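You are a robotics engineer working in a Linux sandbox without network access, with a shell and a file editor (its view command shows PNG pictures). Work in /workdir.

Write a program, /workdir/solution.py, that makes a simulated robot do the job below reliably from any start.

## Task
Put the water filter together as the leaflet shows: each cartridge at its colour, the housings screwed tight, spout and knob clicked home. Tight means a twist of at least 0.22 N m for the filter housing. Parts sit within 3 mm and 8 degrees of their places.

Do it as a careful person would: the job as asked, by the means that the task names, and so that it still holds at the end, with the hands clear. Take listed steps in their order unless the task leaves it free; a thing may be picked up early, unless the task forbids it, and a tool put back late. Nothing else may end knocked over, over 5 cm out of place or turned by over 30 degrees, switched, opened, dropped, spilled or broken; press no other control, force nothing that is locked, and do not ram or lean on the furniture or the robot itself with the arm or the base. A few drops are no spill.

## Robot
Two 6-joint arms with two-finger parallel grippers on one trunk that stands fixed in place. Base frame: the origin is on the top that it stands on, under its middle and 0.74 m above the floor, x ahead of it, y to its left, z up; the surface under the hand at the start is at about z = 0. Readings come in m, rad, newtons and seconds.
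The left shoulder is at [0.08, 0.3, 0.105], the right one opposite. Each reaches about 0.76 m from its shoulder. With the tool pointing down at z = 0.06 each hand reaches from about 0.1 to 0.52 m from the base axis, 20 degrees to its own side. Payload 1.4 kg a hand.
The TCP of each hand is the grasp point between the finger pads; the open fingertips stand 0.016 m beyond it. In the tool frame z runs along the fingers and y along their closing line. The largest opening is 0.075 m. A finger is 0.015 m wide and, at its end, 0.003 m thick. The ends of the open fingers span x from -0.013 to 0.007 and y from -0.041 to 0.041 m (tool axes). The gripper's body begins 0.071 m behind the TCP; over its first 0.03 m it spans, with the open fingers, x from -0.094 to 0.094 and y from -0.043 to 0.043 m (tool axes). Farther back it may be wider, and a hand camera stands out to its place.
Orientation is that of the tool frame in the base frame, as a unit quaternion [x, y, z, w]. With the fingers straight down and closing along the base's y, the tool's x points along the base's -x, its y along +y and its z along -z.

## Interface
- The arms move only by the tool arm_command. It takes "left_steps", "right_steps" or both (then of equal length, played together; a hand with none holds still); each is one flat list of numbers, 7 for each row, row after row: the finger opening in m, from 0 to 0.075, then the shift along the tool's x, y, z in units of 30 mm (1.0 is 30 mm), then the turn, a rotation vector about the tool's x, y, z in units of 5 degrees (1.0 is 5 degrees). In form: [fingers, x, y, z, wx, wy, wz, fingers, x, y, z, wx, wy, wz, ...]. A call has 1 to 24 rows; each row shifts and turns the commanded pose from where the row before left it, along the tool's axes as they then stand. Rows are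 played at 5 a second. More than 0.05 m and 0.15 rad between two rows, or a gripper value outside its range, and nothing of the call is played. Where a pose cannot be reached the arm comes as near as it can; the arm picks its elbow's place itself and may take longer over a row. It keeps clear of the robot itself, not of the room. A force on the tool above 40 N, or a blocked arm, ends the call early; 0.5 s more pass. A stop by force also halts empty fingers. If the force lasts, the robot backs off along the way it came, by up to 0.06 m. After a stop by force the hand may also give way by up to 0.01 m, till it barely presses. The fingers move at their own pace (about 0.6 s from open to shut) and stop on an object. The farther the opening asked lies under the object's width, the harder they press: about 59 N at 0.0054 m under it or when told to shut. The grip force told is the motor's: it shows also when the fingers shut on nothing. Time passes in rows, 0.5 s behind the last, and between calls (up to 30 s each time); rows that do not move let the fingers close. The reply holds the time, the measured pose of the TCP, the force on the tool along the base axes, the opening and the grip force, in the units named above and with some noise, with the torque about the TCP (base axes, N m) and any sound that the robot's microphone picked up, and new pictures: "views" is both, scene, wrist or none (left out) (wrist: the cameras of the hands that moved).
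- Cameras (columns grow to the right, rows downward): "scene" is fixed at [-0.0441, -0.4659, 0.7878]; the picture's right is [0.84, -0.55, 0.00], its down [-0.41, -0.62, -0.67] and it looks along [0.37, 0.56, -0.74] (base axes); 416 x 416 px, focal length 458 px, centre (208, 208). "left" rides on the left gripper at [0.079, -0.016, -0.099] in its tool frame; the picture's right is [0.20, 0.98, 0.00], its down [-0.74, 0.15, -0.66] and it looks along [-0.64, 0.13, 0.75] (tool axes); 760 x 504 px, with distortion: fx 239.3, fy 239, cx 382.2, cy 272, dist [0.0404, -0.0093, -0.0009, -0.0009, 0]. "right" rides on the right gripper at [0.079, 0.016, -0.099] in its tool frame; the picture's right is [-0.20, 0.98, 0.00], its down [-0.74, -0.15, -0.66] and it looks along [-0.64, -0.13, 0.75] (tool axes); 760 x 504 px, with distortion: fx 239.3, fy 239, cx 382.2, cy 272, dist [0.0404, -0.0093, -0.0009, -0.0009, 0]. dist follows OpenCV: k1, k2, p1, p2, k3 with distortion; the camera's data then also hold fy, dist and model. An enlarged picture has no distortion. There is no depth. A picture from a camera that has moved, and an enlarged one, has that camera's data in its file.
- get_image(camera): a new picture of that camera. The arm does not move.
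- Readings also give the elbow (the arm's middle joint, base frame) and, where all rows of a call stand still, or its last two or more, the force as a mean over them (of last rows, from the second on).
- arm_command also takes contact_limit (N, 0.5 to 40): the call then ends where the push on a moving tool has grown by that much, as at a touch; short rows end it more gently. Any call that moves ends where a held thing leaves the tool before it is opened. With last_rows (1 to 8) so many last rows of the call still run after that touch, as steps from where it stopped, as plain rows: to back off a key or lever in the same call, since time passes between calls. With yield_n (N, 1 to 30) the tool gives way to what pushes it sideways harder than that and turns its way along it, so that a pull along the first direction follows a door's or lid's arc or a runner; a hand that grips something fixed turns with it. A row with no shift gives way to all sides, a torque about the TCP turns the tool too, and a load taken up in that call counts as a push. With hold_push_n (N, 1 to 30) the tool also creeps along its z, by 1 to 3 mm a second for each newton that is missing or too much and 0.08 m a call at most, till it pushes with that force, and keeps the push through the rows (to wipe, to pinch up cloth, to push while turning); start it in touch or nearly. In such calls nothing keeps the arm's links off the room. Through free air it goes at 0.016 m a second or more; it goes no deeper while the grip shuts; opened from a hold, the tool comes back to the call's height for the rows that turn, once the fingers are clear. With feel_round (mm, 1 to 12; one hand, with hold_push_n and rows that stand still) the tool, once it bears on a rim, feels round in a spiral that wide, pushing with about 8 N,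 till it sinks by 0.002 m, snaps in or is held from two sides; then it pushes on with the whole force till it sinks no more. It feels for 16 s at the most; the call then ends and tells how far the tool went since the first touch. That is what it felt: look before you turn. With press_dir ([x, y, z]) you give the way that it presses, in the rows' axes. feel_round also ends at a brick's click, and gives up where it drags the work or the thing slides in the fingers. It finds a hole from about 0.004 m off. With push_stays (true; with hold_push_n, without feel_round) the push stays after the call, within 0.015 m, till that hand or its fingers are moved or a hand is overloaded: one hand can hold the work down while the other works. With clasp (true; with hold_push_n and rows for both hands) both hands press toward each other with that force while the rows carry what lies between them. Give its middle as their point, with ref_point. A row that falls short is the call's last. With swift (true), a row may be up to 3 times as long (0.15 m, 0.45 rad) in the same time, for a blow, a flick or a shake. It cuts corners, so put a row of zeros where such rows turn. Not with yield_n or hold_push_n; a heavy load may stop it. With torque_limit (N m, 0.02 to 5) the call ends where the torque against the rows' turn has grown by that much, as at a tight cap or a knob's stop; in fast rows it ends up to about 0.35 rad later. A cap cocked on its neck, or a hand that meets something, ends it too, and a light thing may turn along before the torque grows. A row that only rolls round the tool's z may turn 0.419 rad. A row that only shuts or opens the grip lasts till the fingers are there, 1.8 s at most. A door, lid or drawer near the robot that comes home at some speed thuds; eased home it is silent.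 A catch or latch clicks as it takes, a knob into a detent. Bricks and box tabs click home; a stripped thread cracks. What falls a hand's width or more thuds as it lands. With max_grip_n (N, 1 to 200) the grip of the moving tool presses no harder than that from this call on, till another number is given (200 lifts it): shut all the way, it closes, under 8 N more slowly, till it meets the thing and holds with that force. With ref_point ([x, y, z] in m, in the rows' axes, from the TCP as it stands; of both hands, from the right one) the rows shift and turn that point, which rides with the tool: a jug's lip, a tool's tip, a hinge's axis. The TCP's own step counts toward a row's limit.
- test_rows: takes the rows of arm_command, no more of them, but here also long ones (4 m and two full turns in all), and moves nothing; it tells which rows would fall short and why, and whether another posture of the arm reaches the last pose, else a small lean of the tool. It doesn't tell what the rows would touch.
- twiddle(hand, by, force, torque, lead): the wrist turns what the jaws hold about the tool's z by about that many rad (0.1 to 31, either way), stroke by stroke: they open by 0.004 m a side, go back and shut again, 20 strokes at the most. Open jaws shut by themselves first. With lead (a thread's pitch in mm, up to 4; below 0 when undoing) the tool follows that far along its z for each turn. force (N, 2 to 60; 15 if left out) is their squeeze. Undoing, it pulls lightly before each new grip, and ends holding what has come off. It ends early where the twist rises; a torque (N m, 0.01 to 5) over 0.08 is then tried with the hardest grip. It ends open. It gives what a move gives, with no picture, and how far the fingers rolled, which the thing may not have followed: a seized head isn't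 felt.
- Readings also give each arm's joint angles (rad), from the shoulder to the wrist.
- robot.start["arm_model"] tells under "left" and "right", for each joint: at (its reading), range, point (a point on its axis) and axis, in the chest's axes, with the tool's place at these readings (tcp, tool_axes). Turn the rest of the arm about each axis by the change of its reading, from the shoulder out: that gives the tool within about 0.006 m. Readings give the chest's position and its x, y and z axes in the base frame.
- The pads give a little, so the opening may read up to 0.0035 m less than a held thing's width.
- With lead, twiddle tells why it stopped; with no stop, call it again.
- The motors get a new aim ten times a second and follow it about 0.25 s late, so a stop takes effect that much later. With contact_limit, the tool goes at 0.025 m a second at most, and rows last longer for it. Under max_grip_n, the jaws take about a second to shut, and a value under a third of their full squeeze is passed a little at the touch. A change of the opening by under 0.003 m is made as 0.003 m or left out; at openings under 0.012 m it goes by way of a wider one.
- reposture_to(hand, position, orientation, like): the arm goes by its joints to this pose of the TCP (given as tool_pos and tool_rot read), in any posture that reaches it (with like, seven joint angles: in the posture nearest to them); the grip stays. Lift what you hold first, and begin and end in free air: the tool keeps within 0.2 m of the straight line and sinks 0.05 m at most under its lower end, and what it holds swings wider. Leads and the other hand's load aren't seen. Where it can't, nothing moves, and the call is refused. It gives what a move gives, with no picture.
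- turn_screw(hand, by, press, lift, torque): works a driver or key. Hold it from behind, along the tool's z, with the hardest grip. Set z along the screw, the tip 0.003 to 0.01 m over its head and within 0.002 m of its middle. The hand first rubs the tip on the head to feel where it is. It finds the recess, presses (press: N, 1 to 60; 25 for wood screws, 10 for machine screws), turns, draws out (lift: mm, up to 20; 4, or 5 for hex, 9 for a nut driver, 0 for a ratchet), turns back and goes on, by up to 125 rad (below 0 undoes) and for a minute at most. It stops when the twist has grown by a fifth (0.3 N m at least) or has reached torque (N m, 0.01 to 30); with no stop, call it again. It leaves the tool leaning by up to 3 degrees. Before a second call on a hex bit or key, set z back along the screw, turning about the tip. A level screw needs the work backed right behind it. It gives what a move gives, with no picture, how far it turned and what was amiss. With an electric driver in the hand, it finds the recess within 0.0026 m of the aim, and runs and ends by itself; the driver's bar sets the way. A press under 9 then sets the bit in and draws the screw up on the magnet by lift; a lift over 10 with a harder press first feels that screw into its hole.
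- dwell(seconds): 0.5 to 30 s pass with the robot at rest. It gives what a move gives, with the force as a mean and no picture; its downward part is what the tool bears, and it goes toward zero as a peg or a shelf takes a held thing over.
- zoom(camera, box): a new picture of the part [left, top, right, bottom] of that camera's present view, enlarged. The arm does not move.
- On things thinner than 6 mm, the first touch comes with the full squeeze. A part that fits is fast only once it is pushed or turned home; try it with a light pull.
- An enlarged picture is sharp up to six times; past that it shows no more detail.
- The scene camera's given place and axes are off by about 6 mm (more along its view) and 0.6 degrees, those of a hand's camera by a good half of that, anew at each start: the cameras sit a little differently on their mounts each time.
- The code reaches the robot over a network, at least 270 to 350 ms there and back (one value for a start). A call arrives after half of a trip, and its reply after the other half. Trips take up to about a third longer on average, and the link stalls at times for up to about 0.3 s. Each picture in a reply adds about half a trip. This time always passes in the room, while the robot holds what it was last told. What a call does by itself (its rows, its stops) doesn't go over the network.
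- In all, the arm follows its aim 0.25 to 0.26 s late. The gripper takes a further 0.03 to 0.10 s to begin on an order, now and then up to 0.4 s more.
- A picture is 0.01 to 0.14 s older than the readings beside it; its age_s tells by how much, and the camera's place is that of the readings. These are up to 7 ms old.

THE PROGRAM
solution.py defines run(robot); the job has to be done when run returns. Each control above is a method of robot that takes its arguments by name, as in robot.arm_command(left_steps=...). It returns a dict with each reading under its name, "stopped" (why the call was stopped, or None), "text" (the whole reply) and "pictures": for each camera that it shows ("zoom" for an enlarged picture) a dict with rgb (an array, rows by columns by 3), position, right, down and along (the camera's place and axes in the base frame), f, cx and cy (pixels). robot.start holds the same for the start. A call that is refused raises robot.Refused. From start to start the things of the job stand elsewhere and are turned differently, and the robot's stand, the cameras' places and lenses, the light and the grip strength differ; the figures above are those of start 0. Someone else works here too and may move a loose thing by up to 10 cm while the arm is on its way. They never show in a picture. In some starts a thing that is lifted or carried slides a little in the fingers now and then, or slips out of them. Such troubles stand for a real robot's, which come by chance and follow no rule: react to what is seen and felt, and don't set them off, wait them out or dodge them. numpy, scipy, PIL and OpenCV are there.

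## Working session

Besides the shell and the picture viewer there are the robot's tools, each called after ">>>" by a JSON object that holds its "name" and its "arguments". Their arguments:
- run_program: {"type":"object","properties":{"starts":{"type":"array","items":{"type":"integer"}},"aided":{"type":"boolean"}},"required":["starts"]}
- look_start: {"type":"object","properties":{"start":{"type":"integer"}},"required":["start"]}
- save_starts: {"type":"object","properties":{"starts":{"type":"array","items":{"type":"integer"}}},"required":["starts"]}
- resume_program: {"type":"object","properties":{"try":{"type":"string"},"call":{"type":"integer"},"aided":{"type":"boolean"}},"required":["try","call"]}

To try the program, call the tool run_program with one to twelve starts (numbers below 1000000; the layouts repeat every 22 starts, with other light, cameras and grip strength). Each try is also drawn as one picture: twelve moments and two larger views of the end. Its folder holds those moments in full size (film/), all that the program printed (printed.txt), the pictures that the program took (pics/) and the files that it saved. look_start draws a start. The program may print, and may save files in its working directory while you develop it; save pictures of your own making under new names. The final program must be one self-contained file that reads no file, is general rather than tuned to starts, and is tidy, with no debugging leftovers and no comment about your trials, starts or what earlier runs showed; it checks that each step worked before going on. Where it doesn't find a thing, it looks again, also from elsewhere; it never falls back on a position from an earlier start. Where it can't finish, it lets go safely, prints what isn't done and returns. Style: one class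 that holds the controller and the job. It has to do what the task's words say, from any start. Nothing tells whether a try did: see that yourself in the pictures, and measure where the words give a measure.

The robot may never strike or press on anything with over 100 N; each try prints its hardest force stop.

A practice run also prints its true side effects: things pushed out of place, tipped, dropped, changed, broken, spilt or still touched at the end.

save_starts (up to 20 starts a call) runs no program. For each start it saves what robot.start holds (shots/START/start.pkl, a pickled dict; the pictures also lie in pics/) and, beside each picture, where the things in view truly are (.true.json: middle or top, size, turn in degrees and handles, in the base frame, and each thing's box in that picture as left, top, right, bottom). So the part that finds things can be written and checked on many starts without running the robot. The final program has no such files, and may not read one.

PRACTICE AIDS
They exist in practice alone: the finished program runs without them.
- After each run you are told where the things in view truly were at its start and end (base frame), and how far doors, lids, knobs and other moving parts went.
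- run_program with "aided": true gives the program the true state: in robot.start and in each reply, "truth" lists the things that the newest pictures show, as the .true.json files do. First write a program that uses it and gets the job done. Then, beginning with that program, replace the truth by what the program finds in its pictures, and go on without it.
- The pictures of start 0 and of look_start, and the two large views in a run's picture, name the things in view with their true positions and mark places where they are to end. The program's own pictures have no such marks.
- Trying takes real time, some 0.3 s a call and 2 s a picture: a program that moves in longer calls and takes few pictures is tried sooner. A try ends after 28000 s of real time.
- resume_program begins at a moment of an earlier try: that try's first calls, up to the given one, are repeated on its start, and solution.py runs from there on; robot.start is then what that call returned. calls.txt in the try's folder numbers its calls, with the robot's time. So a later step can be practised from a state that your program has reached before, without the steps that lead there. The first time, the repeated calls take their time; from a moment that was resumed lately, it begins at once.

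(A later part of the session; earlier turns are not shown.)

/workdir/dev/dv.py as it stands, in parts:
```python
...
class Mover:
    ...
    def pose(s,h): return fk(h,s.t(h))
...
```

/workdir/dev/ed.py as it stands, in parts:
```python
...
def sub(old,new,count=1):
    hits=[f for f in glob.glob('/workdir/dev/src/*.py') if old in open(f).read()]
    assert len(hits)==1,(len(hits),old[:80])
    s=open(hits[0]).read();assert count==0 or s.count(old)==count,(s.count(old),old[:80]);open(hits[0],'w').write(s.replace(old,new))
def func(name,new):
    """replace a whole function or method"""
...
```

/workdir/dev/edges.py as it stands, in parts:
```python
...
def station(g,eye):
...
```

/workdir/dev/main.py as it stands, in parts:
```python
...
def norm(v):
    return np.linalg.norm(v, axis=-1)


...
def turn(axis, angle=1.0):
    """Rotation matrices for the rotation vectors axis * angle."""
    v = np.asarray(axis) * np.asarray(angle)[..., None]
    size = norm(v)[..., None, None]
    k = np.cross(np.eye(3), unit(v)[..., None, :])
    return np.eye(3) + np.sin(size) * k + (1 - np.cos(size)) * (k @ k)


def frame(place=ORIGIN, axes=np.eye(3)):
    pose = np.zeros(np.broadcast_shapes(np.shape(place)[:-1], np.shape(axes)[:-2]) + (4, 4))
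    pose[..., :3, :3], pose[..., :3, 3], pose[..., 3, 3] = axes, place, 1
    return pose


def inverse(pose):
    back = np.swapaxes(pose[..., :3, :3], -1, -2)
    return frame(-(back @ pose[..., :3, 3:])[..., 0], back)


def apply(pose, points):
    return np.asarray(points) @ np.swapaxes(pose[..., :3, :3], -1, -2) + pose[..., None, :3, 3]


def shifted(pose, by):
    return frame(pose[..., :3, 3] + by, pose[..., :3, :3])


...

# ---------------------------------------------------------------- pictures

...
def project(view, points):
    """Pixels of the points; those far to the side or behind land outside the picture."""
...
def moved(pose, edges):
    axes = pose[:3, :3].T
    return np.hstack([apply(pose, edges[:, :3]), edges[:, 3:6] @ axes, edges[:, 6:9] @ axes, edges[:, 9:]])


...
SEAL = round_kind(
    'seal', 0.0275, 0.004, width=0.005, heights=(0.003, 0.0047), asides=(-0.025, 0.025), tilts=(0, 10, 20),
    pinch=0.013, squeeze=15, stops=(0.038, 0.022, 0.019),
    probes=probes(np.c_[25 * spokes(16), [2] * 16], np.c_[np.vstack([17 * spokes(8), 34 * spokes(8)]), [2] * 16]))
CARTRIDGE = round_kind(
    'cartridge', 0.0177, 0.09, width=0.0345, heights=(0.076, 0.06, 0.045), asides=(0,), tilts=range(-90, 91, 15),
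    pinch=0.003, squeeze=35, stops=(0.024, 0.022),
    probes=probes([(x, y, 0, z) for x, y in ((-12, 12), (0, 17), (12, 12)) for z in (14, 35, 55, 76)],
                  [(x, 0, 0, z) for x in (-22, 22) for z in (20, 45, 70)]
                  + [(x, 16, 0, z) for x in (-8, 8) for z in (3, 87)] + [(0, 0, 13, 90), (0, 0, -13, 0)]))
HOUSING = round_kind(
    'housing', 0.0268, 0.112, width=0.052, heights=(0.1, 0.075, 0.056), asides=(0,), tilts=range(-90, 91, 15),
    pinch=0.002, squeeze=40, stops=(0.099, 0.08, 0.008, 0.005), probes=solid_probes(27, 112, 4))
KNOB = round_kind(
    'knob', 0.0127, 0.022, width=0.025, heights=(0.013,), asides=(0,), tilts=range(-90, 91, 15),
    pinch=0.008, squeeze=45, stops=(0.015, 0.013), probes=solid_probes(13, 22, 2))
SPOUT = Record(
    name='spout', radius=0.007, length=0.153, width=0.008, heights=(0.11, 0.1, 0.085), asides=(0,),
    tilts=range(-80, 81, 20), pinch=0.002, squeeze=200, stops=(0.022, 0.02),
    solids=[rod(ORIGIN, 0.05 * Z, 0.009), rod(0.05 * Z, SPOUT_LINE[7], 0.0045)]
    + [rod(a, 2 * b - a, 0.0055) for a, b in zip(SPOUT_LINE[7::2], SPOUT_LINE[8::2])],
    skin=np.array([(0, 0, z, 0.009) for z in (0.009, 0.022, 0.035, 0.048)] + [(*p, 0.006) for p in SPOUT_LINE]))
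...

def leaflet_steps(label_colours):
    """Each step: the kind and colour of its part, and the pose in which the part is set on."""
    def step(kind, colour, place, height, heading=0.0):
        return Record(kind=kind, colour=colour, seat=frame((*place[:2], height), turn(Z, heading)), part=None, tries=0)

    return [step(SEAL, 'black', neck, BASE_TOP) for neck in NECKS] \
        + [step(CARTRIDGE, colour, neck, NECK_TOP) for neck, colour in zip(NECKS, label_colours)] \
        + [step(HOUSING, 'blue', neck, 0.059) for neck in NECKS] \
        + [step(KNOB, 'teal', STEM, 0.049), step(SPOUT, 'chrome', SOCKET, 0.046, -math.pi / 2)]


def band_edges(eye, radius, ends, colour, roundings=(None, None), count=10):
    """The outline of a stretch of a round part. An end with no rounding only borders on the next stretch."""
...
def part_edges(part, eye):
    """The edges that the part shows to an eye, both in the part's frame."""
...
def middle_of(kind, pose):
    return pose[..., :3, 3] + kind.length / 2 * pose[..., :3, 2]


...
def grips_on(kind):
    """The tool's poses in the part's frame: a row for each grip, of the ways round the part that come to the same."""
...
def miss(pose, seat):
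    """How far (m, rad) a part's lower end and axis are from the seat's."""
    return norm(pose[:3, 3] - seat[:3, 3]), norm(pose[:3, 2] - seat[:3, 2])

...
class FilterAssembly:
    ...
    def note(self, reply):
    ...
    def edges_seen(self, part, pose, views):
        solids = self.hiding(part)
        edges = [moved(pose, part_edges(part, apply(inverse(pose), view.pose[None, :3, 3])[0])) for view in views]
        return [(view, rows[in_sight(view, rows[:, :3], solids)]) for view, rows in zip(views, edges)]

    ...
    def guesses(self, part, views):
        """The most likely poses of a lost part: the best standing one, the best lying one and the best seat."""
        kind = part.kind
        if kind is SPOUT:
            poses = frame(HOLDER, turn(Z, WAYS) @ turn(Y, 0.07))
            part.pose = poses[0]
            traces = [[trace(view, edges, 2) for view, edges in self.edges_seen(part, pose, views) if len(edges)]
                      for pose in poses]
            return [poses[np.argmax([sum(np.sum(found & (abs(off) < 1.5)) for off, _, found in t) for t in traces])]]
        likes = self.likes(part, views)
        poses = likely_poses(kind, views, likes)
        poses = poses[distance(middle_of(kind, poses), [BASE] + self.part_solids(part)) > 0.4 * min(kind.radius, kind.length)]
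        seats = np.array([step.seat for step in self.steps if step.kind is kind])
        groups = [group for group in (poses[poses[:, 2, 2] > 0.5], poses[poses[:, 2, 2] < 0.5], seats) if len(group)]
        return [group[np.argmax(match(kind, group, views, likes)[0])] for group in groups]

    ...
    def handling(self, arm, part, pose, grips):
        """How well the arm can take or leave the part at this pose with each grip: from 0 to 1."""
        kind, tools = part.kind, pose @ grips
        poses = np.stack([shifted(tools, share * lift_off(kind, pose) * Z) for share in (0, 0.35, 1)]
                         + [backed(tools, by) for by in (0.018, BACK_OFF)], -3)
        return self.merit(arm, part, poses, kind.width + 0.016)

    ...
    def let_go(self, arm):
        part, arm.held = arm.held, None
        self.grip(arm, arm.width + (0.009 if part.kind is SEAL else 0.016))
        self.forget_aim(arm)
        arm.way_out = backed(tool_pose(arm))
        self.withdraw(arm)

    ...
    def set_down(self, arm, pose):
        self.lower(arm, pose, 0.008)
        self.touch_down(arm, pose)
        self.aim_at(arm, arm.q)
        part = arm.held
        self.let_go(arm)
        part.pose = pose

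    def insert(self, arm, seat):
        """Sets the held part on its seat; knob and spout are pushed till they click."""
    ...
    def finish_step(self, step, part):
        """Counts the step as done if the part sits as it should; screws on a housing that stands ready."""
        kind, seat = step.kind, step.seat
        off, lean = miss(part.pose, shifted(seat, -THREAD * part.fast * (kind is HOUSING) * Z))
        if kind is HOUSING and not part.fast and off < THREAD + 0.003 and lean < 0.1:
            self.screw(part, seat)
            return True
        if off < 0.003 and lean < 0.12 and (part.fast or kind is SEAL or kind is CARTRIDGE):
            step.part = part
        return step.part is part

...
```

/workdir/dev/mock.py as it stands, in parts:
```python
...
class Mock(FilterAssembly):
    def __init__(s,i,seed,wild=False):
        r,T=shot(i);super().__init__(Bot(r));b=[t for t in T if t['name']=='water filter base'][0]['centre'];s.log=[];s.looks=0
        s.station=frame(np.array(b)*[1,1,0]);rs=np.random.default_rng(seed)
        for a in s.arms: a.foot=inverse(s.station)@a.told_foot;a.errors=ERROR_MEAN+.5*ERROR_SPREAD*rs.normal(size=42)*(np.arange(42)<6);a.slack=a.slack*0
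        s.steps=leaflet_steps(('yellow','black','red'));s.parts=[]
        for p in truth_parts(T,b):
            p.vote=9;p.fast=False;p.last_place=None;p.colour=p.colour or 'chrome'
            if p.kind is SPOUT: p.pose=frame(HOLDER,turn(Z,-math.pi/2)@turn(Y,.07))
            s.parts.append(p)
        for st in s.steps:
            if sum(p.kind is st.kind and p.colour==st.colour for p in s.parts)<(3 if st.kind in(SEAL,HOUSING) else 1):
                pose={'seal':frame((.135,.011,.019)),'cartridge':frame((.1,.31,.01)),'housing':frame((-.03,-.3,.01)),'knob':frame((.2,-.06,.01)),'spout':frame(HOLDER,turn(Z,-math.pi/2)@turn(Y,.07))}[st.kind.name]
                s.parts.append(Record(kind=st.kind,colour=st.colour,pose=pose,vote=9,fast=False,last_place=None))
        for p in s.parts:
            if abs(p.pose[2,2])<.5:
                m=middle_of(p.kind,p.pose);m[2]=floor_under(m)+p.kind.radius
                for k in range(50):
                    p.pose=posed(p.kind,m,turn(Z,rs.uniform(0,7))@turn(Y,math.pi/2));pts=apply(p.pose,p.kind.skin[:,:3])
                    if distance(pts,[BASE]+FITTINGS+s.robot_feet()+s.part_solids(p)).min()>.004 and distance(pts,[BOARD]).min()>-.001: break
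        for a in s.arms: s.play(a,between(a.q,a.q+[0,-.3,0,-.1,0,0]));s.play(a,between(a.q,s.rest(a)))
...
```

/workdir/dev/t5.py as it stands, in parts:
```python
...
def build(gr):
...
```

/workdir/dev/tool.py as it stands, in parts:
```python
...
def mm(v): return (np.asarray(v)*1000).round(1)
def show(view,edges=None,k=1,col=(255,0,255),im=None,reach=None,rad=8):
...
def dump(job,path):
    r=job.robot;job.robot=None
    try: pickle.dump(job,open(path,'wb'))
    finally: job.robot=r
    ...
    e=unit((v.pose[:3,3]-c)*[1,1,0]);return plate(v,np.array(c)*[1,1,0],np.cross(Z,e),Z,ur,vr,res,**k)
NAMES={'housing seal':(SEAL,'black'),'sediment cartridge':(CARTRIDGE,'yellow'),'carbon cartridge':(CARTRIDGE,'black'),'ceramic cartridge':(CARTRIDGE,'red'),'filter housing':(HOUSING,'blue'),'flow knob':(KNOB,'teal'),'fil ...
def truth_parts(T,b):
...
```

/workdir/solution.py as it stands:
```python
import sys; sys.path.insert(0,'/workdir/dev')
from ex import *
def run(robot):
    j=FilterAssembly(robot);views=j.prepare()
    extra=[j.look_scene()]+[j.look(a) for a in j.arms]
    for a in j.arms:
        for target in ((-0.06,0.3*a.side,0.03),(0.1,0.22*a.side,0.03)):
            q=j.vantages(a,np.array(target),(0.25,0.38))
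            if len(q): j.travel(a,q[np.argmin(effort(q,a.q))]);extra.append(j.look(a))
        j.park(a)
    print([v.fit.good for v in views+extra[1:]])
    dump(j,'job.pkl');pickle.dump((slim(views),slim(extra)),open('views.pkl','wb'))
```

```bash
cd /workdir/dev; cat ed.py build.py; cat dv.py | head -60; cat sv.py; cat > m1.py <<'EOF'
from mock import *
j=Mock(int(sys.argv[1]),int(sys.argv[1]))
for p in j.parts: print(p.kind.name,p.colour,mm(p.pose[:3,3]),p.pose[:3,2].round(2))
print([mm(a.foot[:3,3]) for a in j.arms])
for p in j.parts:
    t=time.time();g=grips_on(p.kind);t1=time.time()
    h=[j.handling(a,p,p.pose,g) for a in j.arms]
    st=[s for s in j.steps if s.kind is p.kind][0]
    s=[j.handling(a,p,st.seat,g) for a in j.arms]
    print(p.kind.name,g.shape,'take',[f'{x.max():.2f} {(x>0).sum()}' for x in h],'seat',[f'{x.max():.2f} {(x>0).sum()}' for x in s],f'{t1-t:.2f} {time.time()-t1:.2f}')
EOF
timeout 300 python m1.py 0
```

```text
import glob
def sub(old,new,count=1):
    hits=[f for f in glob.glob('/workdir/dev/src/*.py') if old in open(f).read()]
    assert len(hits)==1,(len(hits),old[:80])
    s=open(hits[0]).read();assert count==0 or s.count(old)==count,(s.count(old),old[:80]);open(hits[0],'w').write(s.replace(old,new))
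def func(name,new):
    """replace a whole function or method"""
    import re
    for f in glob.glob('/workdir/dev/src/*.py'):
        s=open(f).read();m=re.search(r'^( *)(@staticmethod\n *)?def '+name+r'\(',s,re.M)
        if m:
            ind=len(m.group(1));lines=s[m.start():].split('\n');i=2 if m.group(2) else 1
            while i<len(lines) and (not lines[i].strip() or len(lines[i])-len(lines[i].lstrip())>ind): i+=1
            while not lines[i-1].strip(): i-=1
            rest='\n'.join(lines[i:])
            open(f,'w').write(s[:m.start()]+(new.strip('\n')+'\n'+rest if new.strip() else rest.lstrip('\n')));return
    raise KeyError(name)
import atexit;atexit.register(lambda:exec(open('/workdir/dev/build.py').read()))
import glob
open('/workdir/dev/main.py','w').write(''.join(open(f).read() for f in sorted(glob.glob('/workdir/dev/src/*.py'))).rstrip('\n')+'\n')
import pickle,time,zlib
from kin import *
class Log:
    """records every call and reply"""
    def __init__(s,robot,path='log.pkl'):
        s._r=robot;s._f=open(path,'wb');s.start=robot.start;s.Refused=robot.Refused;s._put('start',{},robot.start)
    def _put(s,n,k,r):
        pickle.dump((n,k,r),s._f);s._f.flush()
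    def __getattr__(s,n):
        f=getattr(s._r,n)
        def call(**k):
            try: r=f(**k)
            except s.Refused as e:
                s._put(n,k,{'refused':str(e)});raise
            s._put(n,k,r);return r
        return call
def load(path):
    out=[]
    with open(path,'rb') as f:
        while True:
            try: out.append(pickle.load(f))
            except EOFError: return out
class Mover:
    def __init__(s,robot):
        s.r=robot;s.last=robot.start;s.open={h:robot.start[h+'_opening'] for h in SIDE}
    def t(s,h): return angles(h,s.last[h+'_joint angles'])
    def pose(s,h): return fk(h,s.t(h))
    def rows(s,h,poses,p0,R0):
        out=[]
        for p,R in poses:
            out.append([s.open[h],*(R0.T@(p-p0)/0.03),*(Rot.from_matrix(R0.T@R).as_rotvec()/math.radians(5))]);p0,R0=p,R
        return out
    def jpath(s,h,t1):
        t0=s.t(h);n=1
        while True:
            ps=[fk(h,t0+(t1-t0)*i/n) for i in range(n+1)]
            if all(np.linalg.norm(a[0]-b[0])<0.04 and Rot.from_matrix(a[1].T@b[1]).magnitude()<0.13 for a,b in zip(ps,ps[1:])): return ps
            n+=1
    def go(s,goals,views='none',settle=2):
        rows={}
        for h,t1 in goals.items():
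            ps=s.jpath(h,t1);rows[h]=s.rows(h,ps[1:],*ps[0])
        n=max(len(r) for r in rows.values())+settle
        for h in rows: rows[h]+=[[s.open[h],0,0,0,0,0,0]]*(n-len(rows[h]))
        for i in range(0,n,24):
            k={h+'_steps':[float(x) for r in rows[h][i:i+24] for x in r] for h in rows}
            s.last=s.r.arm_command(views=views if i+24>=n else 'none',**k)
            if s.last['stopped'] or 'reach' in s.last['text']: print('!!',s.last['stopped'],[l for l in s.last['text'].split('\n') if 'reach' in l])
        return s.last
CAM={'left':np.array([0.079,-0.016,-0.099]),'right':np.array([0.079,0.016,-0.099])}
from ex import *
STARTS=[23,25,31,33,34,35,37,40,41]
def survey(s):
    v,e=pickle.load(open(f'/workdir/runs/027_start{s}/views.pkl','rb'))
    j=relink(pickle.load(open(f'/workdir/runs/027_start{s}/job.pkl','rb')))
    r,T=shot(s%22);b=[t for t in T if t['name']=='water filter base'][0]['centre']
    return j,fat(v),fat(e),truth_parts(T,b)
seal black [135. 195.  19.] [0. 0. 1.]
cartridge yellow [ -7. 250.  10.] [0. 0. 1.]
seal black [135. 103.  19.] [0. 0. 1.]
cartridge black [ 50. 275.  10.] [0. 0. 1.]
seal black [135.  11.  19.] [0. 0. 1.]
cartridge red [-75. 304.  10.] [0. 0. 1.]
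housing blue [ -35. -225.   10.] [0. 0. 1.]
housing blue [ -27.7 -304.    36.8] [ 0.26 -0.96  0.  ]
housing blue [  60. -270.   10.] [0. 0. 1.]
spout chrome [ 150. -160.   10.] [ 0.   -0.07  1.  ]
knob teal [194. -30.  10.] [0. 0. 1.]
[array([-220.,  205.,    0.]), array([-220., -395.,    0.])]
seal (12, 24, 4, 4) take ['0.74 98', '0.00 0'] seat ['0.00 0', '0.00 0'] 0.00 0.24
cartridge (39, 24, 4, 4) take ['1.00 160', '0.81 5'] seat ['1.00 163', '1.00 59'] 0.00 0.52
seal (12, 24, 4, 4) take ['0.77 101', '0.00 0'] seat ['0.00 0', '0.00 0'] 0.00 0.24
cartridge (39, 24, 4, 4) take ['1.00 173', '0.00 0'] seat ['1.00 152', '1.00 59'] 0.00 0.47
seal (12, 24, 4, 4) take ['0.79 91', '0.00 0'] seat ['0.00 0', '0.00 0'] 0.00 0.24
cartridge (39, 24, 4, 4) take ['1.00 180', '0.64 1'] seat ['1.00 153', '1.00 59'] 0.00 0.45
housing (37, 24, 4, 4) take ['1.00 109', '1.00 187'] seat ['1.00 60', '1.00 45'] 0.00 0.45
housing (37, 24, 4, 4) take ['0.00 0', '0.96 45'] seat ['1.00 60', '1.00 45'] 0.00 0.29
housing (37, 24, 4, 4) take ['1.00 15', '1.00 135'] seat ['1.00 60', '1.00 45'] 0.00 0.42
spout (140, 1, 4, 4) take ['0.99 10', '0.88 12'] seat ['1.00 35', '0.93 5'] 0.02 0.09
knob (13, 24, 4, 4) take ['0.69 34', '0.65 8'] seat ['0.86 69', '0.86 59'] 0.00 0.23
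```

```bash
cd /workdir/dev; cat > e.py <<'EOF'
from ed import *
func('leaflet_steps','''
def leaflet_steps(label_colours):
    """Each step: the kind and colour of its part, the seat where the part is let go, and its home under that."""
    def step(kind, colour, place, height, sink=0.0, heading=0.0):
        home = frame((*place[:2], height), turn(Z, heading))
        return Record(kind=kind, colour=colour, home=home, seat=shifted(home, sink * Z), part=None, tries=0)

    return [step(SEAL, 'black', neck, BASE_TOP, 0.019) for neck in NECKS] \\
        + [step(CARTRIDGE, colour, neck, NECK_TOP) for neck, colour in zip(NECKS, label_colours)] \\
        + [step(HOUSING, 'blue', neck, 0.0495, THREAD) for neck in NECKS] \\
        + [step(KNOB, 'teal', STEM, 0.049), step(SPOUT, 'chrome', SOCKET, 0.046, heading=-math.pi / 2)]
''')
sub("stops=(0.038, 0.022, 0.019)","stops=(0.019, 0.003, 0)")
sub("seats = np.array([step.seat for step in self.steps if step.kind is kind])","seats = np.array([step.seat if kind is HOUSING else step.home for step in self.steps if step.kind is kind])")
sub("off, lean = miss(part.pose, shifted(seat, -THREAD * part.fast * (kind is HOUSING) * Z))","off, lean = miss(part.pose, seat if kind is HOUSING and not part.fast else step.home)")
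sub("""        self.let_go(arm)
        part.pose = seat
""","""        self.let_go(arm)
        part.pose = shifted(seat, -0.019 * (kind is SEAL) * Z)
""")
EOF
python e.py; (timeout 500 python mock.py 1 0 2 4 > m_a.txt 2>&1 &) ; timeout 500 python mock.py 1 1 3 5 > m_b.txt 2>&1; sleep 5; cat m_a.txt m_b.txt
```

```text
The filter is put together.
0 16s sim 792 calls 313 looks 70 seL10 seL10 seL10 caL15 caL15 caL15 hoL30 [l18x105] hoR45 [l18x105] ho_R60 [l25x120] knL-15 spR40
The filter is put together.
2 34s sim 902 calls 348 looks 76 seL10 seL10 seL10 caL15 caL15 caL15 ho_R90 >lay hoL45 [l12x105] ho_R75 > hoR45 [l12x120] ho_R60 [l18x105] knR-15 spR40
The filter is put together.
4 25s sim 876 calls 344 looks 76 seL10 seL10 seL10 caL15 caL15 caL15 hoL30 [l12x105] ho_L-45 > hoL30 [l12x120] ho_R-60 > hoL30 [l18x105] knL0 spR40
Setback: no housing can be taken.
Setback: no housing can be taken.
Setback: no housing can be taken.
Setback: no housing can be taken.
Setback: no housing can be taken.
Setback: no housing can be taken.
Setback: no housing can be taken.
Setback: no housing can be taken.
Setback: no housing can be taken.
Setback: no housing can be taken.
Setback: no housing can be taken.
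Setback: no housing can be taken.
Setback: no housing can be taken.
Setback: no housing can be taken.
Setback: no housing can be taken.
Setback: no housing can be taken.
Not fitted: blue housing, teal knob, chrome spout.
1 20s sim 594 calls 231 looks 54 seL10 seL10 seL10 caL15 caL15 caL15 ho_R75 > hoL30 [l12x120] ho_R45 [l18x120]
The filter is put together.
3 34s sim 937 calls 359 looks 79 seL10 seL10 seL10 caL15 caL15 caL15 ho_R75 > hoL30 [l25x105] ho_R-60 > ho_R60 > hoL30 [l18x105] hoR30 [l25x120] knR-15 spR40
The filter is put together.
5 24s sim 839 calls 332 looks 73 seL10 seL10 seL10 caL15 caL15 caL15 hoL30 [l12x105] hoL45 [l12x105] ho_L-60 > hoL30 [l12x120] knL0 spR40
```

```bash
cd /workdir; df -h . | tail -1; du -sh runs; ls runs | tail -5; ls runs/027_start23 runs/027_start23/pics | head -40; cat dev/ex.py | head -80; head -30 runs/027_start23/calls.txt
```

```text
/dev/vda        252G  4.2G   78G   6% /
2.7G	runs
027_start34
027_start35
027_start37
027_start40
027_start41
runs/027_start23:
calls.txt
film
film.png
job.pkl
pics
printed.txt
solution.py
views.pkl

runs/027_start23/pics:
000_left.json
000_left.png
000_right.json
000_right.png
000_scene.json
000_scene.png
001_scene.json
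001_scene.png
010_left.json
010_left.png
013_left.json
013_left.png
016_left.json
016_left.png
019_left.json
019_left.png
023_left.json
023_left.png
025_left.json
025_left.png
028_left.json
028_left.png
033_right.json
033_right.png
035_right.json
035_right.png
039_right.json
039_right.png
042_right.json
from tool import *
PICS=[]
def snap(j,arm,pts=None,part=None,name=''):
    v=j.look(arm);z=v if pts is None else j.zoom(v,pts)
    im=show(z,None if part is None else pe(part,z),reach=3,rad=10);cv2.putText(im,name,(10,30),0,1,(255,0,0),2);PICS.append(im);return v,z
def around(part,pad=0.006):
    s=part.kind.skin;return apply(part.pose,np.vstack([s[:,:3]+d*pad for d in (X,-X,Y,-Y,Z,-Z)]))
def st(j,arm,tag=''):
    r=j.reply;h=arm.name;extra=[l for l in r['text'].split('\n') if not l.startswith((h+'_','left_','right_','chest','time','left joints','right joints'))]
    print(tag,mm(tool_pose(arm)[:3,3]),'w',mm(arm.width),'g',r[h+'_finger_force'],'F',r[h+'_force'],r['stopped'] or '',*extra)
def plan(j,part,seat,arms=None,only=None):
    g,t=j.grips(part.kind);best=(-9,)
    for a in arms or j.arms:
        tk=j.taking_merit(a,part,part.pose,g);pt=j.putting_merit(a,part,seat,part.kind.rise,g)
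        if part.kind is SPOUT: tk=pt=np.minimum(tk,pt)
        sc=np.minimum(tk.max(1),pt.max(1))
        if only is not None: sc=np.where(only(t[:,0],np.degrees(t[:,1])),sc,-5)
        i=sc.argmax()
        if sc[i]>best[0]: best=(sc[i],a,g[i,tk[i].argmax()],g[i,pt[i].argmax()],t[i])
    print('plan',best[0].round(2),best[1].name,best[4]);assert best[0]>0
    return best[1:4]
def take(j,arm,part,grip,force,opening=0):
    j.park(j.other(arm));arm.opening=min(2*part.kind.radius+0.018,WIDEST)
    j.travel(arm,readings_for(arm,j.backed(part.pose@grip))[0])
    v=j.look(arm)
    if part.kind is not SPOUT:
        f=j.refit(part,[v],np.diag([.01,.01,.001,.005,.005,.005])**2,(6,4,3,2));print('refit',v.fit.good,f.good,round(f.share,2),mm(step_between(part.pose,f.pose)));part.pose=f.pose
    tool=part.pose@grip
    j.straight(arm,j.backed(tool,0.02));j.straight(arm,tool,0.005);print('err',mm(step_between(tool,tool_pose(arm))),end=' ');j.settle(arm,tool);print(mm(step_between(tool,tool_pose(arm))))
    j.grip(arm,opening,force,8);st(j,arm,'shut')
    arm.in_hand=inverse(tool_pose(arm))@part.pose;arm.in_hand[1,3]-=apply(arm.in_hand,grip[None,2,3]*Z)[0,1]*0+ (arm.in_hand@frame(grip@np.array([.001,0,part.kind.pinch,1]))[:3,3] if 0 else arm.in_hand@grip@np.array([.001,0,part.kind.pinch,1]))[1];arm.held=part
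    j.straight(arm,shifted(tool_pose(arm),0.03*Z),0.006);st(j,arm,'lift')
def inhand(j,arm,name='',doubt=(.002,.002,.002,.05,.05,.05)):
    part=arm.held;j.follow_hand(arm);v=j.look(arm);z=j.zoom(v,around(part))
    part.pose=v.tool@arm.in_hand
    if part.kind is not SPOUT:
        f=j.refit(part,[v],np.diag(doubt)**2,(6,4,3,2));f=j.refit(part,[z],np.diag(doubt)**2,(6,4,3,3),f.pose)
        new=inverse(v.tool)@f.pose;print('inhand',v.fit.good,f.good,round(f.share,2),mm(step_between(arm.in_hand,new)));arm.in_hand=new;part.pose=f.pose
    im=show(z,None if part.kind is SPOUT else pe(part,z),reach=3,rad=10);cv2.putText(im,name,(10,30),0,1,(255,0,0),2);PICS.append(im);VIEWS.append((name,part.kind.name,part.pose,v,z));j.follow_hand(arm)
VIEWS=[]
def finish(j,cols=3):
    dump(j,'job.pkl');pickle.dump(VIEWS,open('views.pkl','wb'))
    if PICS: mont(PICS,cols,path='/workdir/pics/m.png',w=560)
def to(j,arm,place,step=0.004,settle=True,tag='',**o):
    part=arm.held;j.follow_hand(arm);p=part.pose.copy();goal=frame(place,aligned(p[:3,2],Z)@p[:3,:3])@inverse(arm.in_hand)
    j.straight(arm,goal,step,**o)
    if settle: j.settle(arm,goal,point=arm.in_hand[:3,3])
    j.follow_hand(arm);print('   part',mm(part.pose[:3,3]),mm(part.pose[:2,2]),end=' ');st(j,arm,tag)
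def push(j,arm,dz,step=0.002,tag='push',**o):
    """relative move of the commanded pose"""
    t=true_foot(arm)@links(arm.aim)[6];n=int(abs(dz)/step)+1
    tools=np.array([shifted(t,k*dz/n*Z) for k in range(n+1)]+[shifted(t,dz*Z)]*2)
    ok=j.send(arm,tools,**o);arm.aim=joint_angles(inverse(true_foot(arm))@tools[-1])[0]
    if not ok: j.forget_aim(arm)
    j.follow_hand(arm)
    if arm.held: print('   part',mm(arm.held.pose[:3,3]),end=' ')
    st(j,arm,tag)
def release(j,arm,op,back=0.05):
    j.follow_hand(arm);j.grip(arm,op,200,3);arm.held=None;j.straight(arm,j.backed(tool_pose(arm),back))
def jac(arm,q=None):
    fr=true_links(arm,q);ax=(fr[:6,:3,:3]@JOINT_AXES[:,:,None])[...,0]
    return np.hstack([np.cross(ax,fr[6,:3,3]-fr[:6,:3,3]),ax])
def tr(j,name,near=None):
    r=j.robot.get_image(camera='scene')
    for t in r.get('truth',[]):
        if name in t['name'] and (near is None or norm(np.array(t['centre'][:2])-near)<0.03): print('   TRUE',{k:v for k,v in t.items() if k not in('size','box')})
def twist(j,arm):
    J=jac(arm);w=np.linalg.solve(J,STIFFNESS*(arm.aim-arm.q));return w
def extra(j): return [l for l in j.reply['text'].split('\n') if not l.startswith(('left','right','chest','time'))]
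def press(j,arm,forces,down,limit=0.02):
    """feed-forward push; the believed part goes down by `down` besides"""
    j.follow_hand(arm);part=arm.held;t0=tool_pose(arm);p0=part.pose[:3,3].copy();lag=np.clip(arm.aim-arm.q,*arm.slack)
    for f in forces:
        j.follow_hand(arm);tool=shifted(t0,(tool_pose(arm)[2,3]-t0[2,3]-down)*Z);q=readings_for(arm,tool)[0]
        F=-f*Z;w=np.r_[F,np.cross(p0-t0[:3,3],F)];tau=jac(arm)@w
        aim=q+tau/STIFFNESS+FRICTION*np.tanh(tau/STIFFNESS/FRICTION)
        n=int(effort(aim,arm.aim)/0.025)+1
        ok=j.send(arm,np.vstack([np.linspace(arm.aim,aim,n+1)[1:],aim,aim]));j.follow_hand(arm)
        print(f,'part',mm(part.pose[:3,3]),mm(part.pose[:2,2]),'F',j.reply.get(arm.name+'_mean force'),j.reply[arm.name+'_ft_torque'],j.reply['stopped'] or '',*extra(j))
        if not ok or p0[2]-part.pose[2,3]>limit: break
1 0.2 s get_image
2 6.0 s arm_command
3 9.9 s arm_command
4 12.7 s arm_command
5 16.4 s arm_command
6 21.4 s arm_command
7 21.8 s get_image
8 27.6 s arm_command
9 27.9 s get_image
10 32.9 s arm_command
11 33.2 s get_image
12 38.9 s arm_command
13 39.2 s get_image
14 43.5 s arm_command
15 47.3 s arm_command
16 47.7 s get_image
17 51.1 s arm_command
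18 51.4 s get_image
19 53.8 s arm_command
20 54.2 s get_image
21 60.1 s arm_command
22 65.7 s arm_command
23 66.1 s get_image
24 70.1 s arm_command
25 70.5 s get_image
26 74.7 s arm_command
27 78.0 s arm_command
28 78.5 s get_image
29 81.8 s arm_command
30 82.2 s get_image
```

```bash
cd /workdir/dev; cat > dbg.txt <<'EOF'


# ================================================================ development harness
import pickle, time, os, functools
RESUME = None
np.set_printoptions(precision=3, suppress=True, linewidth=170)
KINDS = {k.name: k for k in (SEAL, CARTRIDGE, HOUSING, KNOB, SPOUT)}
TRUE_NAMES = {'seal': 'seal', 'cartridge': 'cartridge', 'housing': 'filter housing', 'knob': 'knob', 'spout': 'filter spout'}


def mm(v):
    return (np.asarray(v) * 1000).round(1)


class Logged:
    def __init__(s, robot, n=0):
        s._r, s._f, s.start, s.Refused, s.n, s.last, s.truth = robot, open('log.pkl', 'wb'), robot.start, robot.Refused, n, robot.start, []
        s._put('start', {}, robot.start)

    def _put(s, name, k, r):
        r = dict(r)
        r['pictures'] = {c: {**p, 'rgb': cv2.imencode('.png', np.asarray(p['rgb']))[1]} for c, p in r.get('pictures', {}).items()}
        pickle.dump((s.n, name, k, r), s._f)
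        s._f.flush()

    def __getattr__(s, name):
        f = getattr(s._r, name)

        def call(**k):
            s.n += 1
            try:
                r = f(**k)
            except s.Refused as e:
                s._put(name, k, {'refused': str(e)})
                raise
            s._put(name, k, r)
            s.last = r
            if r.get('pictures'):
                s.truth = r.get('truth', [])
            odd = [l for l in r['text'].split('\n') if not l.startswith(('left', 'right', 'chest', 'time')) and name != 'get_image']
            if r.get('stopped') or odd:
                print(f'      #{s.n}', r.get('stopped') or '', *odd)
            return r
        return call


def pname(p):
    return f'{p.colour} {p.kind.name}'


def pstr(p):
    return 'lost' if p.pose is None else f'{mm(p.pose[:3, 3])} ax {mm(p.pose[:3, 2]).round()}'


class Traced(FilterAssembly):
    base_true = None
    keep_states = True

    def say(s, *a):
        print(f'#{s.robot.n} {s.robot.last.get("time", 0):.0f}s', *a, flush=True)

    def versus(s, p):
        for t in s.robot.truth:
            if t['name'] == 'water filter base':
                s.base_true = frame(np.array(t['centre']) * [1, 1, 0], turn(Z, math.radians(t['yaw'])))
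        T = [t for t in s.robot.truth if TRUE_NAMES[p.kind.name] in t['name'] and (p.kind is not HOUSING or 'seal' not in t['name'])]
        if s.base_true is None or not T or p.pose is None:
            return ''
        mid = middle_of(p.kind, p.pose) + (0.029 * p.pose[:3, 0] if p.kind is SPOUT else 0)
        P = apply(inverse(s.base_true), np.array([t['centre'] for t in T]))
        i = np.argmin(norm(P - mid))
        return f'ERR {mm(mid - P[i])} tilt {math.degrees(math.acos(np.clip(p.pose[2, 2], -1, 1))):.1f}/{T[i].get("tilt", 0)}'

    def save(s):
        if s.keep_states:
            pickle.dump({k: v for k, v in vars(s).items() if k not in ('robot', 'reply')}, open(f'state{s.robot.n}.pkl', 'wb'))

    def load(s, path):
        vars(s).update(pickle.load(open(path, 'rb')))
        for p in s.parts + s.steps:
            p.kind = KINDS[p.kind.name]

    def prepare(s):
        super().prepare()
        s.say('prepared; station', mm(s.station[:3, 3]), [st.colour for st in s.steps[3:6]])
        for p in s.parts:
            print('    ', pname(p), pstr(p), 'vote', round(p.vote, 2), s.versus(p))

    def advance(s, step):
        s.save()
        s.say('=== step', [st is step for st in s.steps].index(True), pname(step), 'try', step.tries)
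        return super().advance(step)

    def look(s, arm):
        v = super().look(arm)
        s.say('  look', arm.name, 'fit', v.fit.good, round(v.fit.share, 2), '' if v.fit.sound else 'UNSOUND')
        return v

    def measure(s, part, views, *a, **k):
        old = part.pose
        f = super().measure(part, views, *a, **k)
        p = Record(kind=part.kind, pose=f.pose)
        print(f'        measure {pname(part)} n{len(views)} good {f.good} share {f.share:.2f} score {f.score:.2f}/{f.telling:.2f}', '' if f.sound else 'UNSOUND',
              pstr(p), 'moved', mm(middle_of(part.kind, f.pose) - middle_of(part.kind, old)), s.versus(p))
        return f

    def lose(s, part):
        s.say('  LOST', pname(part), pstr(part))
        return super().lose(part)

    def take(s, arm, part, grip):
        s.say('take', pname(part), pstr(part), arm.name, f'tilt {math.degrees(math.atan2(-(grip[2, 0]), -grip[2, 2])):.0f} at {mm(grip[:3, 3])}')
        return super().take(arm, part, grip)

    def grip(s, arm, opening, *a, **k):
        w = super().grip(arm, opening, *a, **k)
        if opening == 0 and not getattr(s, 'quiet', False):
            s.say('  shut', mm(w), s.reply[arm.name + '_finger_force'])
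        return w

    def lower(s, arm, pose, height):
        try:
            return super().lower(arm, pose, height)
        finally:
            s.say('  lower', mm(height), pstr(arm.held) if arm.held else '')

    def press(s, arm, pose, force, *a, **k):
        r = super().press(arm, pose, force, *a, **k)
        s.say('  press', force, pstr(arm.held), s.reply[arm.name + '_force'], 'CLICK' * s.clicked)
        return r

    def set_down(s, arm, pose):
        s.say('set down at', mm(pose[:3, 3]), pose[:3, 2])
        return super().set_down(arm, pose)

    def best_stroke(s, *a):
        b = super().best_stroke(*a)
        s.say(f'screw {b[0].name} tilt {math.degrees(math.acos(-b[1][0, 2, 2])):.0f} x {15 * len(b[1]) - 15}')
        return b

    def stroke(s, arm, tools, squeeze, *a, **k):
        s.quiet = True
        t = super().stroke(arm, tools, squeeze, *a, **k)
        s.quiet = False
        s.say('  stroke', squeeze, len(tools), 'twist', t)
        return t


def run(robot):
    job = Traced(Logged(robot, RESUME[1] if RESUME else 0))
    if RESUME:
        job.load(f'/workdir/runs/{RESUME[0]}/state{RESUME[1]}.pkl')
        job.note(robot.start)
    job.run()
    job.say('end; cpu', round(time.process_time()))
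EOF
cat > mk.py <<'EOF'
"""mk.py [try call]: solution.py = main + harness"""
import sys
exec(open('/workdir/dev/build.py').read())
d=open('/workdir/dev/dbg.txt').read();m=open('/workdir/dev/main.py').read()
open('/workdir/dev/traced.py','w').write(m+d)
if len(sys.argv)>2: d=d.replace('RESUME = None',f'RESUME = ({sys.argv[1]!r}, {sys.argv[2]})')
open('/workdir/solution.py','w').write(m+d)
EOF
cat > rp.py <<'EOF'
"""replay of a logged try"""
import sys,glob,re
sys.path.insert(0,'/workdir/dev')
exec(open('/workdir/dev/build.py').read())
open('/workdir/dev/traced.py','w').write(open('/workdir/dev/main.py').read()+open('/workdir/dev/dbg.txt').read())
from traced import *
import traced,tool
from tool import show,plate,side,mont
class Stop(Exception): pass
def readlog(d):
    out={}
    with open(f'/workdir/runs/{d}/log.pkl','rb') as f:
        while True:
            try: n,name,k,r=pickle.load(f)
            except (EOFError,pickle.UnpicklingError): return out
            out[n]=(name,k,r)
def decoded(r): return {**r,'pictures':{c:{**p,'rgb':cv2.imdecode(p['rgb'],1)} for c,p in r.get('pictures',{}).items()}}
class Again:
    class Refused(Exception): pass
    def __init__(s,log,n,until): s.log,s.n,s.until,s.truth=log,n,until,[];s.start=s.last=decoded(log[min(log)][2])
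    def __getattr__(s,name):
        def call(**k):
            if s.n>=s.until or s.n+1 not in s.log: raise Stop
            s.n+=1;nm,k0,r=s.log[s.n]
            if nm!=name: print('DIVERGED at',s.n,nm,name);raise Stop
            if 'refused' in r: raise s.Refused(r['refused'])
            s.last=r=decoded(r)
            if r['pictures']: s.truth=r.get('truth',[])
            return r
        return call
class Keep(Traced):
    keep_states=False
    def look(s,arm):
        v=super().look(arm);v.n=s.robot.n;v.arm=arm;s.views[s.robot.n]=v;return v
    def look_scene(s):
        v=super().look_scene();v.n=s.robot.n;s.views[s.robot.n]=v;return v
    def measure(s,part,views,*a,**k):
        old=part.pose;f=super().measure(part,views,*a,**k);s.fits.append(Record(n=s.robot.n,part=part,old=old,views=views,args=a,fit=f));return f
def job_at(d,until,since=None):
    """replays from the last saved state before `since` up to call `until`"""
    log=readlog(d);ns=sorted(int(re.findall(r'state(\d+)',f)[0]) for f in glob.glob(f'/workdir/runs/{d}/state*.pkl'))
    ns=[n for n in ns if n<=(until-1 if since is None else since)];n=ns[-1] if ns else 0
    j=Keep(Again(log,n,until));j.views={};j.fits=[]
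    if ns:
        j.load(f'/workdir/runs/{d}/state{n}.pkl');j.reply=[decoded(log[k][2]) for k in range(n,min(log)-1,-1) if log[k][0]!='get_image' and 'refused' not in log[k][2]][0]
        next(st for st in j.steps if st.part is None).tries-=1
    try: j.run()
    except Stop: pass
    return j
def pe(part,v,pose=None):
    pose=part.pose if pose is None else pose
    return moved(pose,part_edges(part,apply(inverse(pose),v.pose[None,:3,3])[0]))
def crop(im,v,pts,k,pad=40):
    p=(project(v,pts)+.5)*k;lo=np.maximum(p.min(0)-pad*k,0).astype(int);hi=(p.max(0)+pad*k).astype(int);return im[lo[1]:hi[1],lo[0]:hi[0]]
def fitpic(j,f,k=3,vi=0,whole=False):
    v=f.views[vi];e=j.edges_seen(f.part,f.fit.pose,[v])[0][1];im=show(v,e,k,reach=2,rad=10)
    if not whole: im=crop(im,v,apply(f.fit.pose,f.part.kind.skin[:,:3]),k,25).copy()
    cv2.putText(im,f'#{f.n}',(5,20),0,.7,(255,0,0),2);return im
EOF
cat mont.py; python mk.py
```

```text
import cv2,numpy as np
def mont(ims,cols,path='/workdir/pics/m.png',w=None,rgb=True):
    ims=[np.ascontiguousarray(i) for i in ims]
    if w: ims=[cv2.resize(i,(w,int(round(i.shape[0]*w/i.shape[1]))),interpolation=cv2.INTER_AREA if w<i.shape[1] else cv2.INTER_CUBIC) for i in ims]
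    H=max(i.shape[0] for i in ims);W=max(i.shape[1] for i in ims)
    rows=(len(ims)+cols-1)//cols
    o=np.zeros((rows*H,cols*W,3),np.uint8)
    for k,i in enumerate(ims):
        if i.ndim==2: i=np.dstack([i]*3)
        o[k//cols*H:k//cols*H+i.shape[0],k%cols*W:k%cols*W+i.shape[1]]=i
    cv2.imwrite(path,o[...,::-1] if rgb else o)
```

>>> {"name": "run_program", "arguments": {"starts": [0,5], "aided": true}}

```text
start 0: the program ran to its end; ended at 406 s after 161 calls; force stops 0; side effects: purifier seal2 is still touched; picture: runs/028_start0/film.png
truly, at the start (base frame, m): housing seal middle [0.415, 0.29, 0.021], turned -90.0 degrees; sediment cartridge middle [0.273, 0.345, 0.055], turned -5.0 degrees; housing seal middle [0.415, 0.198, 0.021], turned -90.0 degrees; carbon cartridge middle [0.33, 0.37, 0.055], turned -90.0 degrees; housing seal middle [0.415, 0.106, 0.021], turned -90.0 degrees; ceramic cartridge middle [0.205, 0.399, 0.055], turned 167.0 degrees; filter housing middle [0.245, -0.13, 0.066], turned -90.0 degrees; filter housing middle [0.267, -0.263, 0.037], turned -166.0 degrees; filter housing middle [0.34, -0.175, 0.066], turned -90.0 degrees; filter spout middle [0.43, -0.098, 0.087], turned -90.0 degrees; flow knob middle [0.474, 0.065, 0.021], turned 41.0 degrees; grey filter board middle [0.355, 0.095, 0.014], turned -90.0 degrees; water filter base middle [0.28, 0.095, 0.046], turned -90.0 degrees; leaflet middle [0.644, 0.077, 0.133], turned -92.0 degrees
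truly, at the end (base frame, m): housing seal middle [0.28, 0.215, 0.052], turned 140.0 degrees; sediment cartridge middle [0.273, 0.345, 0.055], turned -5.0 degrees; carbon cartridge middle [0.33, 0.37, 0.055], turned -90.0 degrees; housing seal middle [0.213, 0.461, 0.369], turned 38.0 degrees; ceramic cartridge middle [0.205, 0.399, 0.055], turned 167.0 degrees; filter housing middle [0.245, -0.13, 0.066], turned -90.0 degrees; filter housing middle [0.267, -0.263, 0.037], turned -166.0 degrees; filter housing middle [0.34, -0.175, 0.066], turned -90.0 degrees; flow knob middle [0.474, 0.065, 0.021], turned 41.0 degrees
#129 329s   lower 19.0 [ -1.6 120.1  82.8] ax [   6.   -4. 1000.]
#130 0s   look left fit 192 0.88 
        measure black seal n1 good 37 share 0.90 score 0.38/0.38  [ -0.9 120.6  81.7] ax [  -1.    1. 1000.] moved [-0.3  0.1 -1.2] ERR [ 10.1 -14.4  62.7] tilt 0.1/0
#135 336s   lower 3.0 [  0.3 119.4  67.2] ax [   1.    9. 1000.]
#136 0s   look left fit 197 0.88 
        measure black seal n1 good 29 share 0.71 score 0.25/0.25  [ -0.1 119.   66.4] ax [  -8.   12. 1000.] moved [ 0.2 -0.1 -0.7] ERR [ 10.9 -16.   47.4] tilt 0.8/0
#140 342s   lower 0 [  0.  119.5  64.6] ax [  -0.   -1. 1000.]
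#143 0s   look left fit 215 0.88 
        measure black seal n1 good 29 share 0.97 score 0.00/0.00 UNSOUND [ -0.5 120.2  49.9] ax [  21.   -2. 1000.] moved [-0.5  0.2  4.4] ERR [ 10.5 -14.8  30.9] tilt 1.2/0
#146 0s   look left fit 138 0.97 
        measure black seal n1 good 25 share 0.78 score 0.13/0.13  [  1.1 119.8  50.2] ax [ 40.   2. 999.] moved [ 1.2 -0.2  4.7] ERR [ 12.2 -15.2  31.2] tilt 2.3/0
#146 0s === step 0 black seal try 7
#146 0s take black seal [134.6  10.9  19. ] ax [   0.   -0. 1000.] left tilt 10 at [-25.    1.3  17.7]
#149 0s   look left fit 133 0.92 
        measure black seal n1 good 38 share 0.59 score 0.63/0.73  [134.6  12.   19.1] ax [  -1.   -6. 1000.] moved [0.  1.1 0.1] ERR [ 145.6 -123.     0.1] tilt 0.4/0
#157 379s   shut 5.3 18.4
#159 0s   look left fit 100 0.77 
        measure black seal n1 good 36 share 0.88 score 0.56/0.56  [133.9  11.5  47.3] ax [  -6.    8. 1000.] moved [-0.5 -0.1 -0.5] ERR [ 144.9 -122.5   -0.7] tilt 0.6/1
Setback: there is no place for the seal.
#159 0s === step 0 black seal try 8
Setback: there is no place for the seal.
#159 0s === step 0 black seal try 9
Setback: there is no place for the seal.
#159 0s === step 0 black seal try 10
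Setback: there is no place for the seal.
#159 0s === step 0 black seal try 11
Setback: there is no place for the seal.
#159 0s === step 0 black seal try 12
Setback: there is no place for the seal.
#159 0s === step 0 black seal try 13
Setback: there is no place for the seal.
#159 0s === step 0 black seal try 14
Setback: there is no place for the seal.
#159 0s === step 0 black seal try 15
Setback: there is no place for the seal.
#159 0s === step 0 black seal try 16
Setback: there is no place for the seal.
Not fitted: black seal, black seal, black seal, yellow cartridge, black cartridge, red cartridge, blue housing, blue housing, blue housing, teal knob, chrome spout.
#161 406s end; cpu 66

start 5: the program ran to its end; ended at 266 s after 96 calls; force stops 0; side effects: purifier seal0 is still touched; picture: runs/028_start5/film.png
truly, at the start (base frame, m): housing seal middle [0.365, 0.39, 0.021], turned -90.0 degrees; sediment cartridge middle [0.225, 0.403, 0.055], turned -118.0 degrees; housing seal middle [0.365, 0.298, 0.021], turned -90.0 degrees; carbon cartridge middle [0.28, 0.47, 0.055], turned -90.0 degrees; housing seal middle [0.365, 0.206, 0.021], turned -90.0 degrees; ceramic cartridge middle [0.265, 0.542, 0.055], turned 143.0 degrees; filter housing middle [0.195, -0.03, 0.066], turned -90.0 degrees; filter housing middle [0.158, -0.113, 0.037], turned -122.0 degrees; filter spout middle [0.38, 0.002, 0.087], turned -90.0 degrees; flow knob middle [0.445, 0.068, 0.021], turned -177.0 degrees; grey filter board middle [0.305, 0.195, 0.014], turned -90.0 degrees; leaflet middle [0.59, 0.216, 0.133], turned -89.0 degrees; water filter base middle [0.23, 0.195, 0.046], turned -90.0 degrees
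truly, at the end (base frame, m): housing seal middle [0.241, 0.425, 0.378], turned -144.0 degrees; sediment cartridge middle [0.225, 0.403, 0.055], turned -118.0 degrees; housing seal middle [0.231, 0.314, 0.056], turned 15.0 degrees; carbon cartridge middle [0.28, 0.47, 0.055], turned -90.0 degrees; housing seal middle [0.365, 0.206, 0.021], turned -90.0 degrees; ceramic cartridge middle [0.265, 0.542, 0.055], turned 143.0 degrees; filter housing middle [0.195, -0.03, 0.066], turned -90.0 degrees; filter housing middle [0.158, -0.113, 0.037], turned -122.0 degrees; filter housing middle [0.29, -0.075, 0.066], turned -90.0 degrees; filter spout middle [0.38, 0.001, 0.087], turned -90.0 degrees; flow knob middle [0.445, 0.068, 0.021], turned -177.0 degrees; water filter base middle [0.23, 0.195, 0.046], turned -90.0 degrees
al try 3
#80 0s   look left fit 92 0.92 
        measure black seal n2 good 67 share 0.66 score 0.71/0.83  [133.4 194.5  18.3] ax [ -12.    3. 1000.] moved [-0.6 -1.5 -0.7] ERR [144.4  59.5  -0.7] tilt 0.7/0
        measure black seal n2 good 19 share 0.63 score -0.29/0.29 UNSOUND [ -4.3 -46.8  46.8] ax [ 33.  12. 999.] moved [-4.2 -2.8  1.3] ERR [114.8 -47.8  -7.2] tilt 2.0/18
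#82 0s   look left fit 43 0.8 
        measure black seal n3 good 110 share 0.66 score 1.33/1.59  [133.9 194.9  18.7] ax [   7.    5. 1000.] moved [-0.1 -1.1 -0.3] ERR [144.9  59.9  -0.3] tilt 0.5/0
        measure black seal n3 good 19 share 0.63 score -0.29/0.29 UNSOUND [ -4.2 -46.8  46.8] ax [  31.   12. 1000.] moved [-4.2 -2.8  1.3] ERR [114.8 -47.8  -7.2] tilt 1.9/18
#82 0s take black seal [133.9 194.9  19. ] ax [   0.    0. 1000.] left tilt 10 at [-25.   -1.3  17.7]
#84 0s   look left fit 49 0.78 
        measure black seal n1 good 41 share 0.62 score 0.39/0.67  [134.5 194.   18.6] ax [   3.    2. 1000.] moved [ 0.6 -0.9 -0.4] ERR [145.5  59.   -0.4] tilt 0.2/0
#92 241s   shut 5.1 15.9
#94 0s   look left fit 43 0.83 
        measure black seal n1 good 32 share 0.70 score 0.54/0.54  [134.2 194.1  48.7] ax [   5.    1. 1000.] moved [0.3 1.  0.7] ERR [145.2  59.1  29.7] tilt 0.3/0
Setback: there is no place for the seal.
#94 0s === step 0 black seal try 4
Setback: there is no place for the seal.
#94 0s === step 0 black seal try 5
Setback: there is no place for the seal.
#94 0s === step 0 black seal try 6
Setback: there is no place for the seal.
#94 0s === step 0 black seal try 7
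Setback: there is no place for the seal.
#94 0s === step 0 black seal try 8
Setback: there is no place for the seal.
#94 0s === step 0 black seal try 9
Setback: there is no place for the seal.
#94 0s === step 0 black seal try 10
Setback: there is no place for the seal.
#94 0s === step 0 black seal try 11
Setback: there is no place for the seal.
#94 0s === step 0 black seal try 12
Setback: there is no place for the seal.
#94 0s === step 0 black seal try 13
Setback: there is no place for the seal.
#94 0s === step 0 black seal try 14
Setback: there is no place for the seal.
#94 0s === step 0 black seal try 15
Setback: there is no place for the seal.
#94 0s === step 0 black seal try 16
Setback: there is no place for the seal.
Not fitted: black seal, black seal, black seal, yellow cartridge, black cartridge, red cartridge, blue housing, blue housing, blue housing, teal knob, chrome spout.
#96 266s end; cpu 53
```

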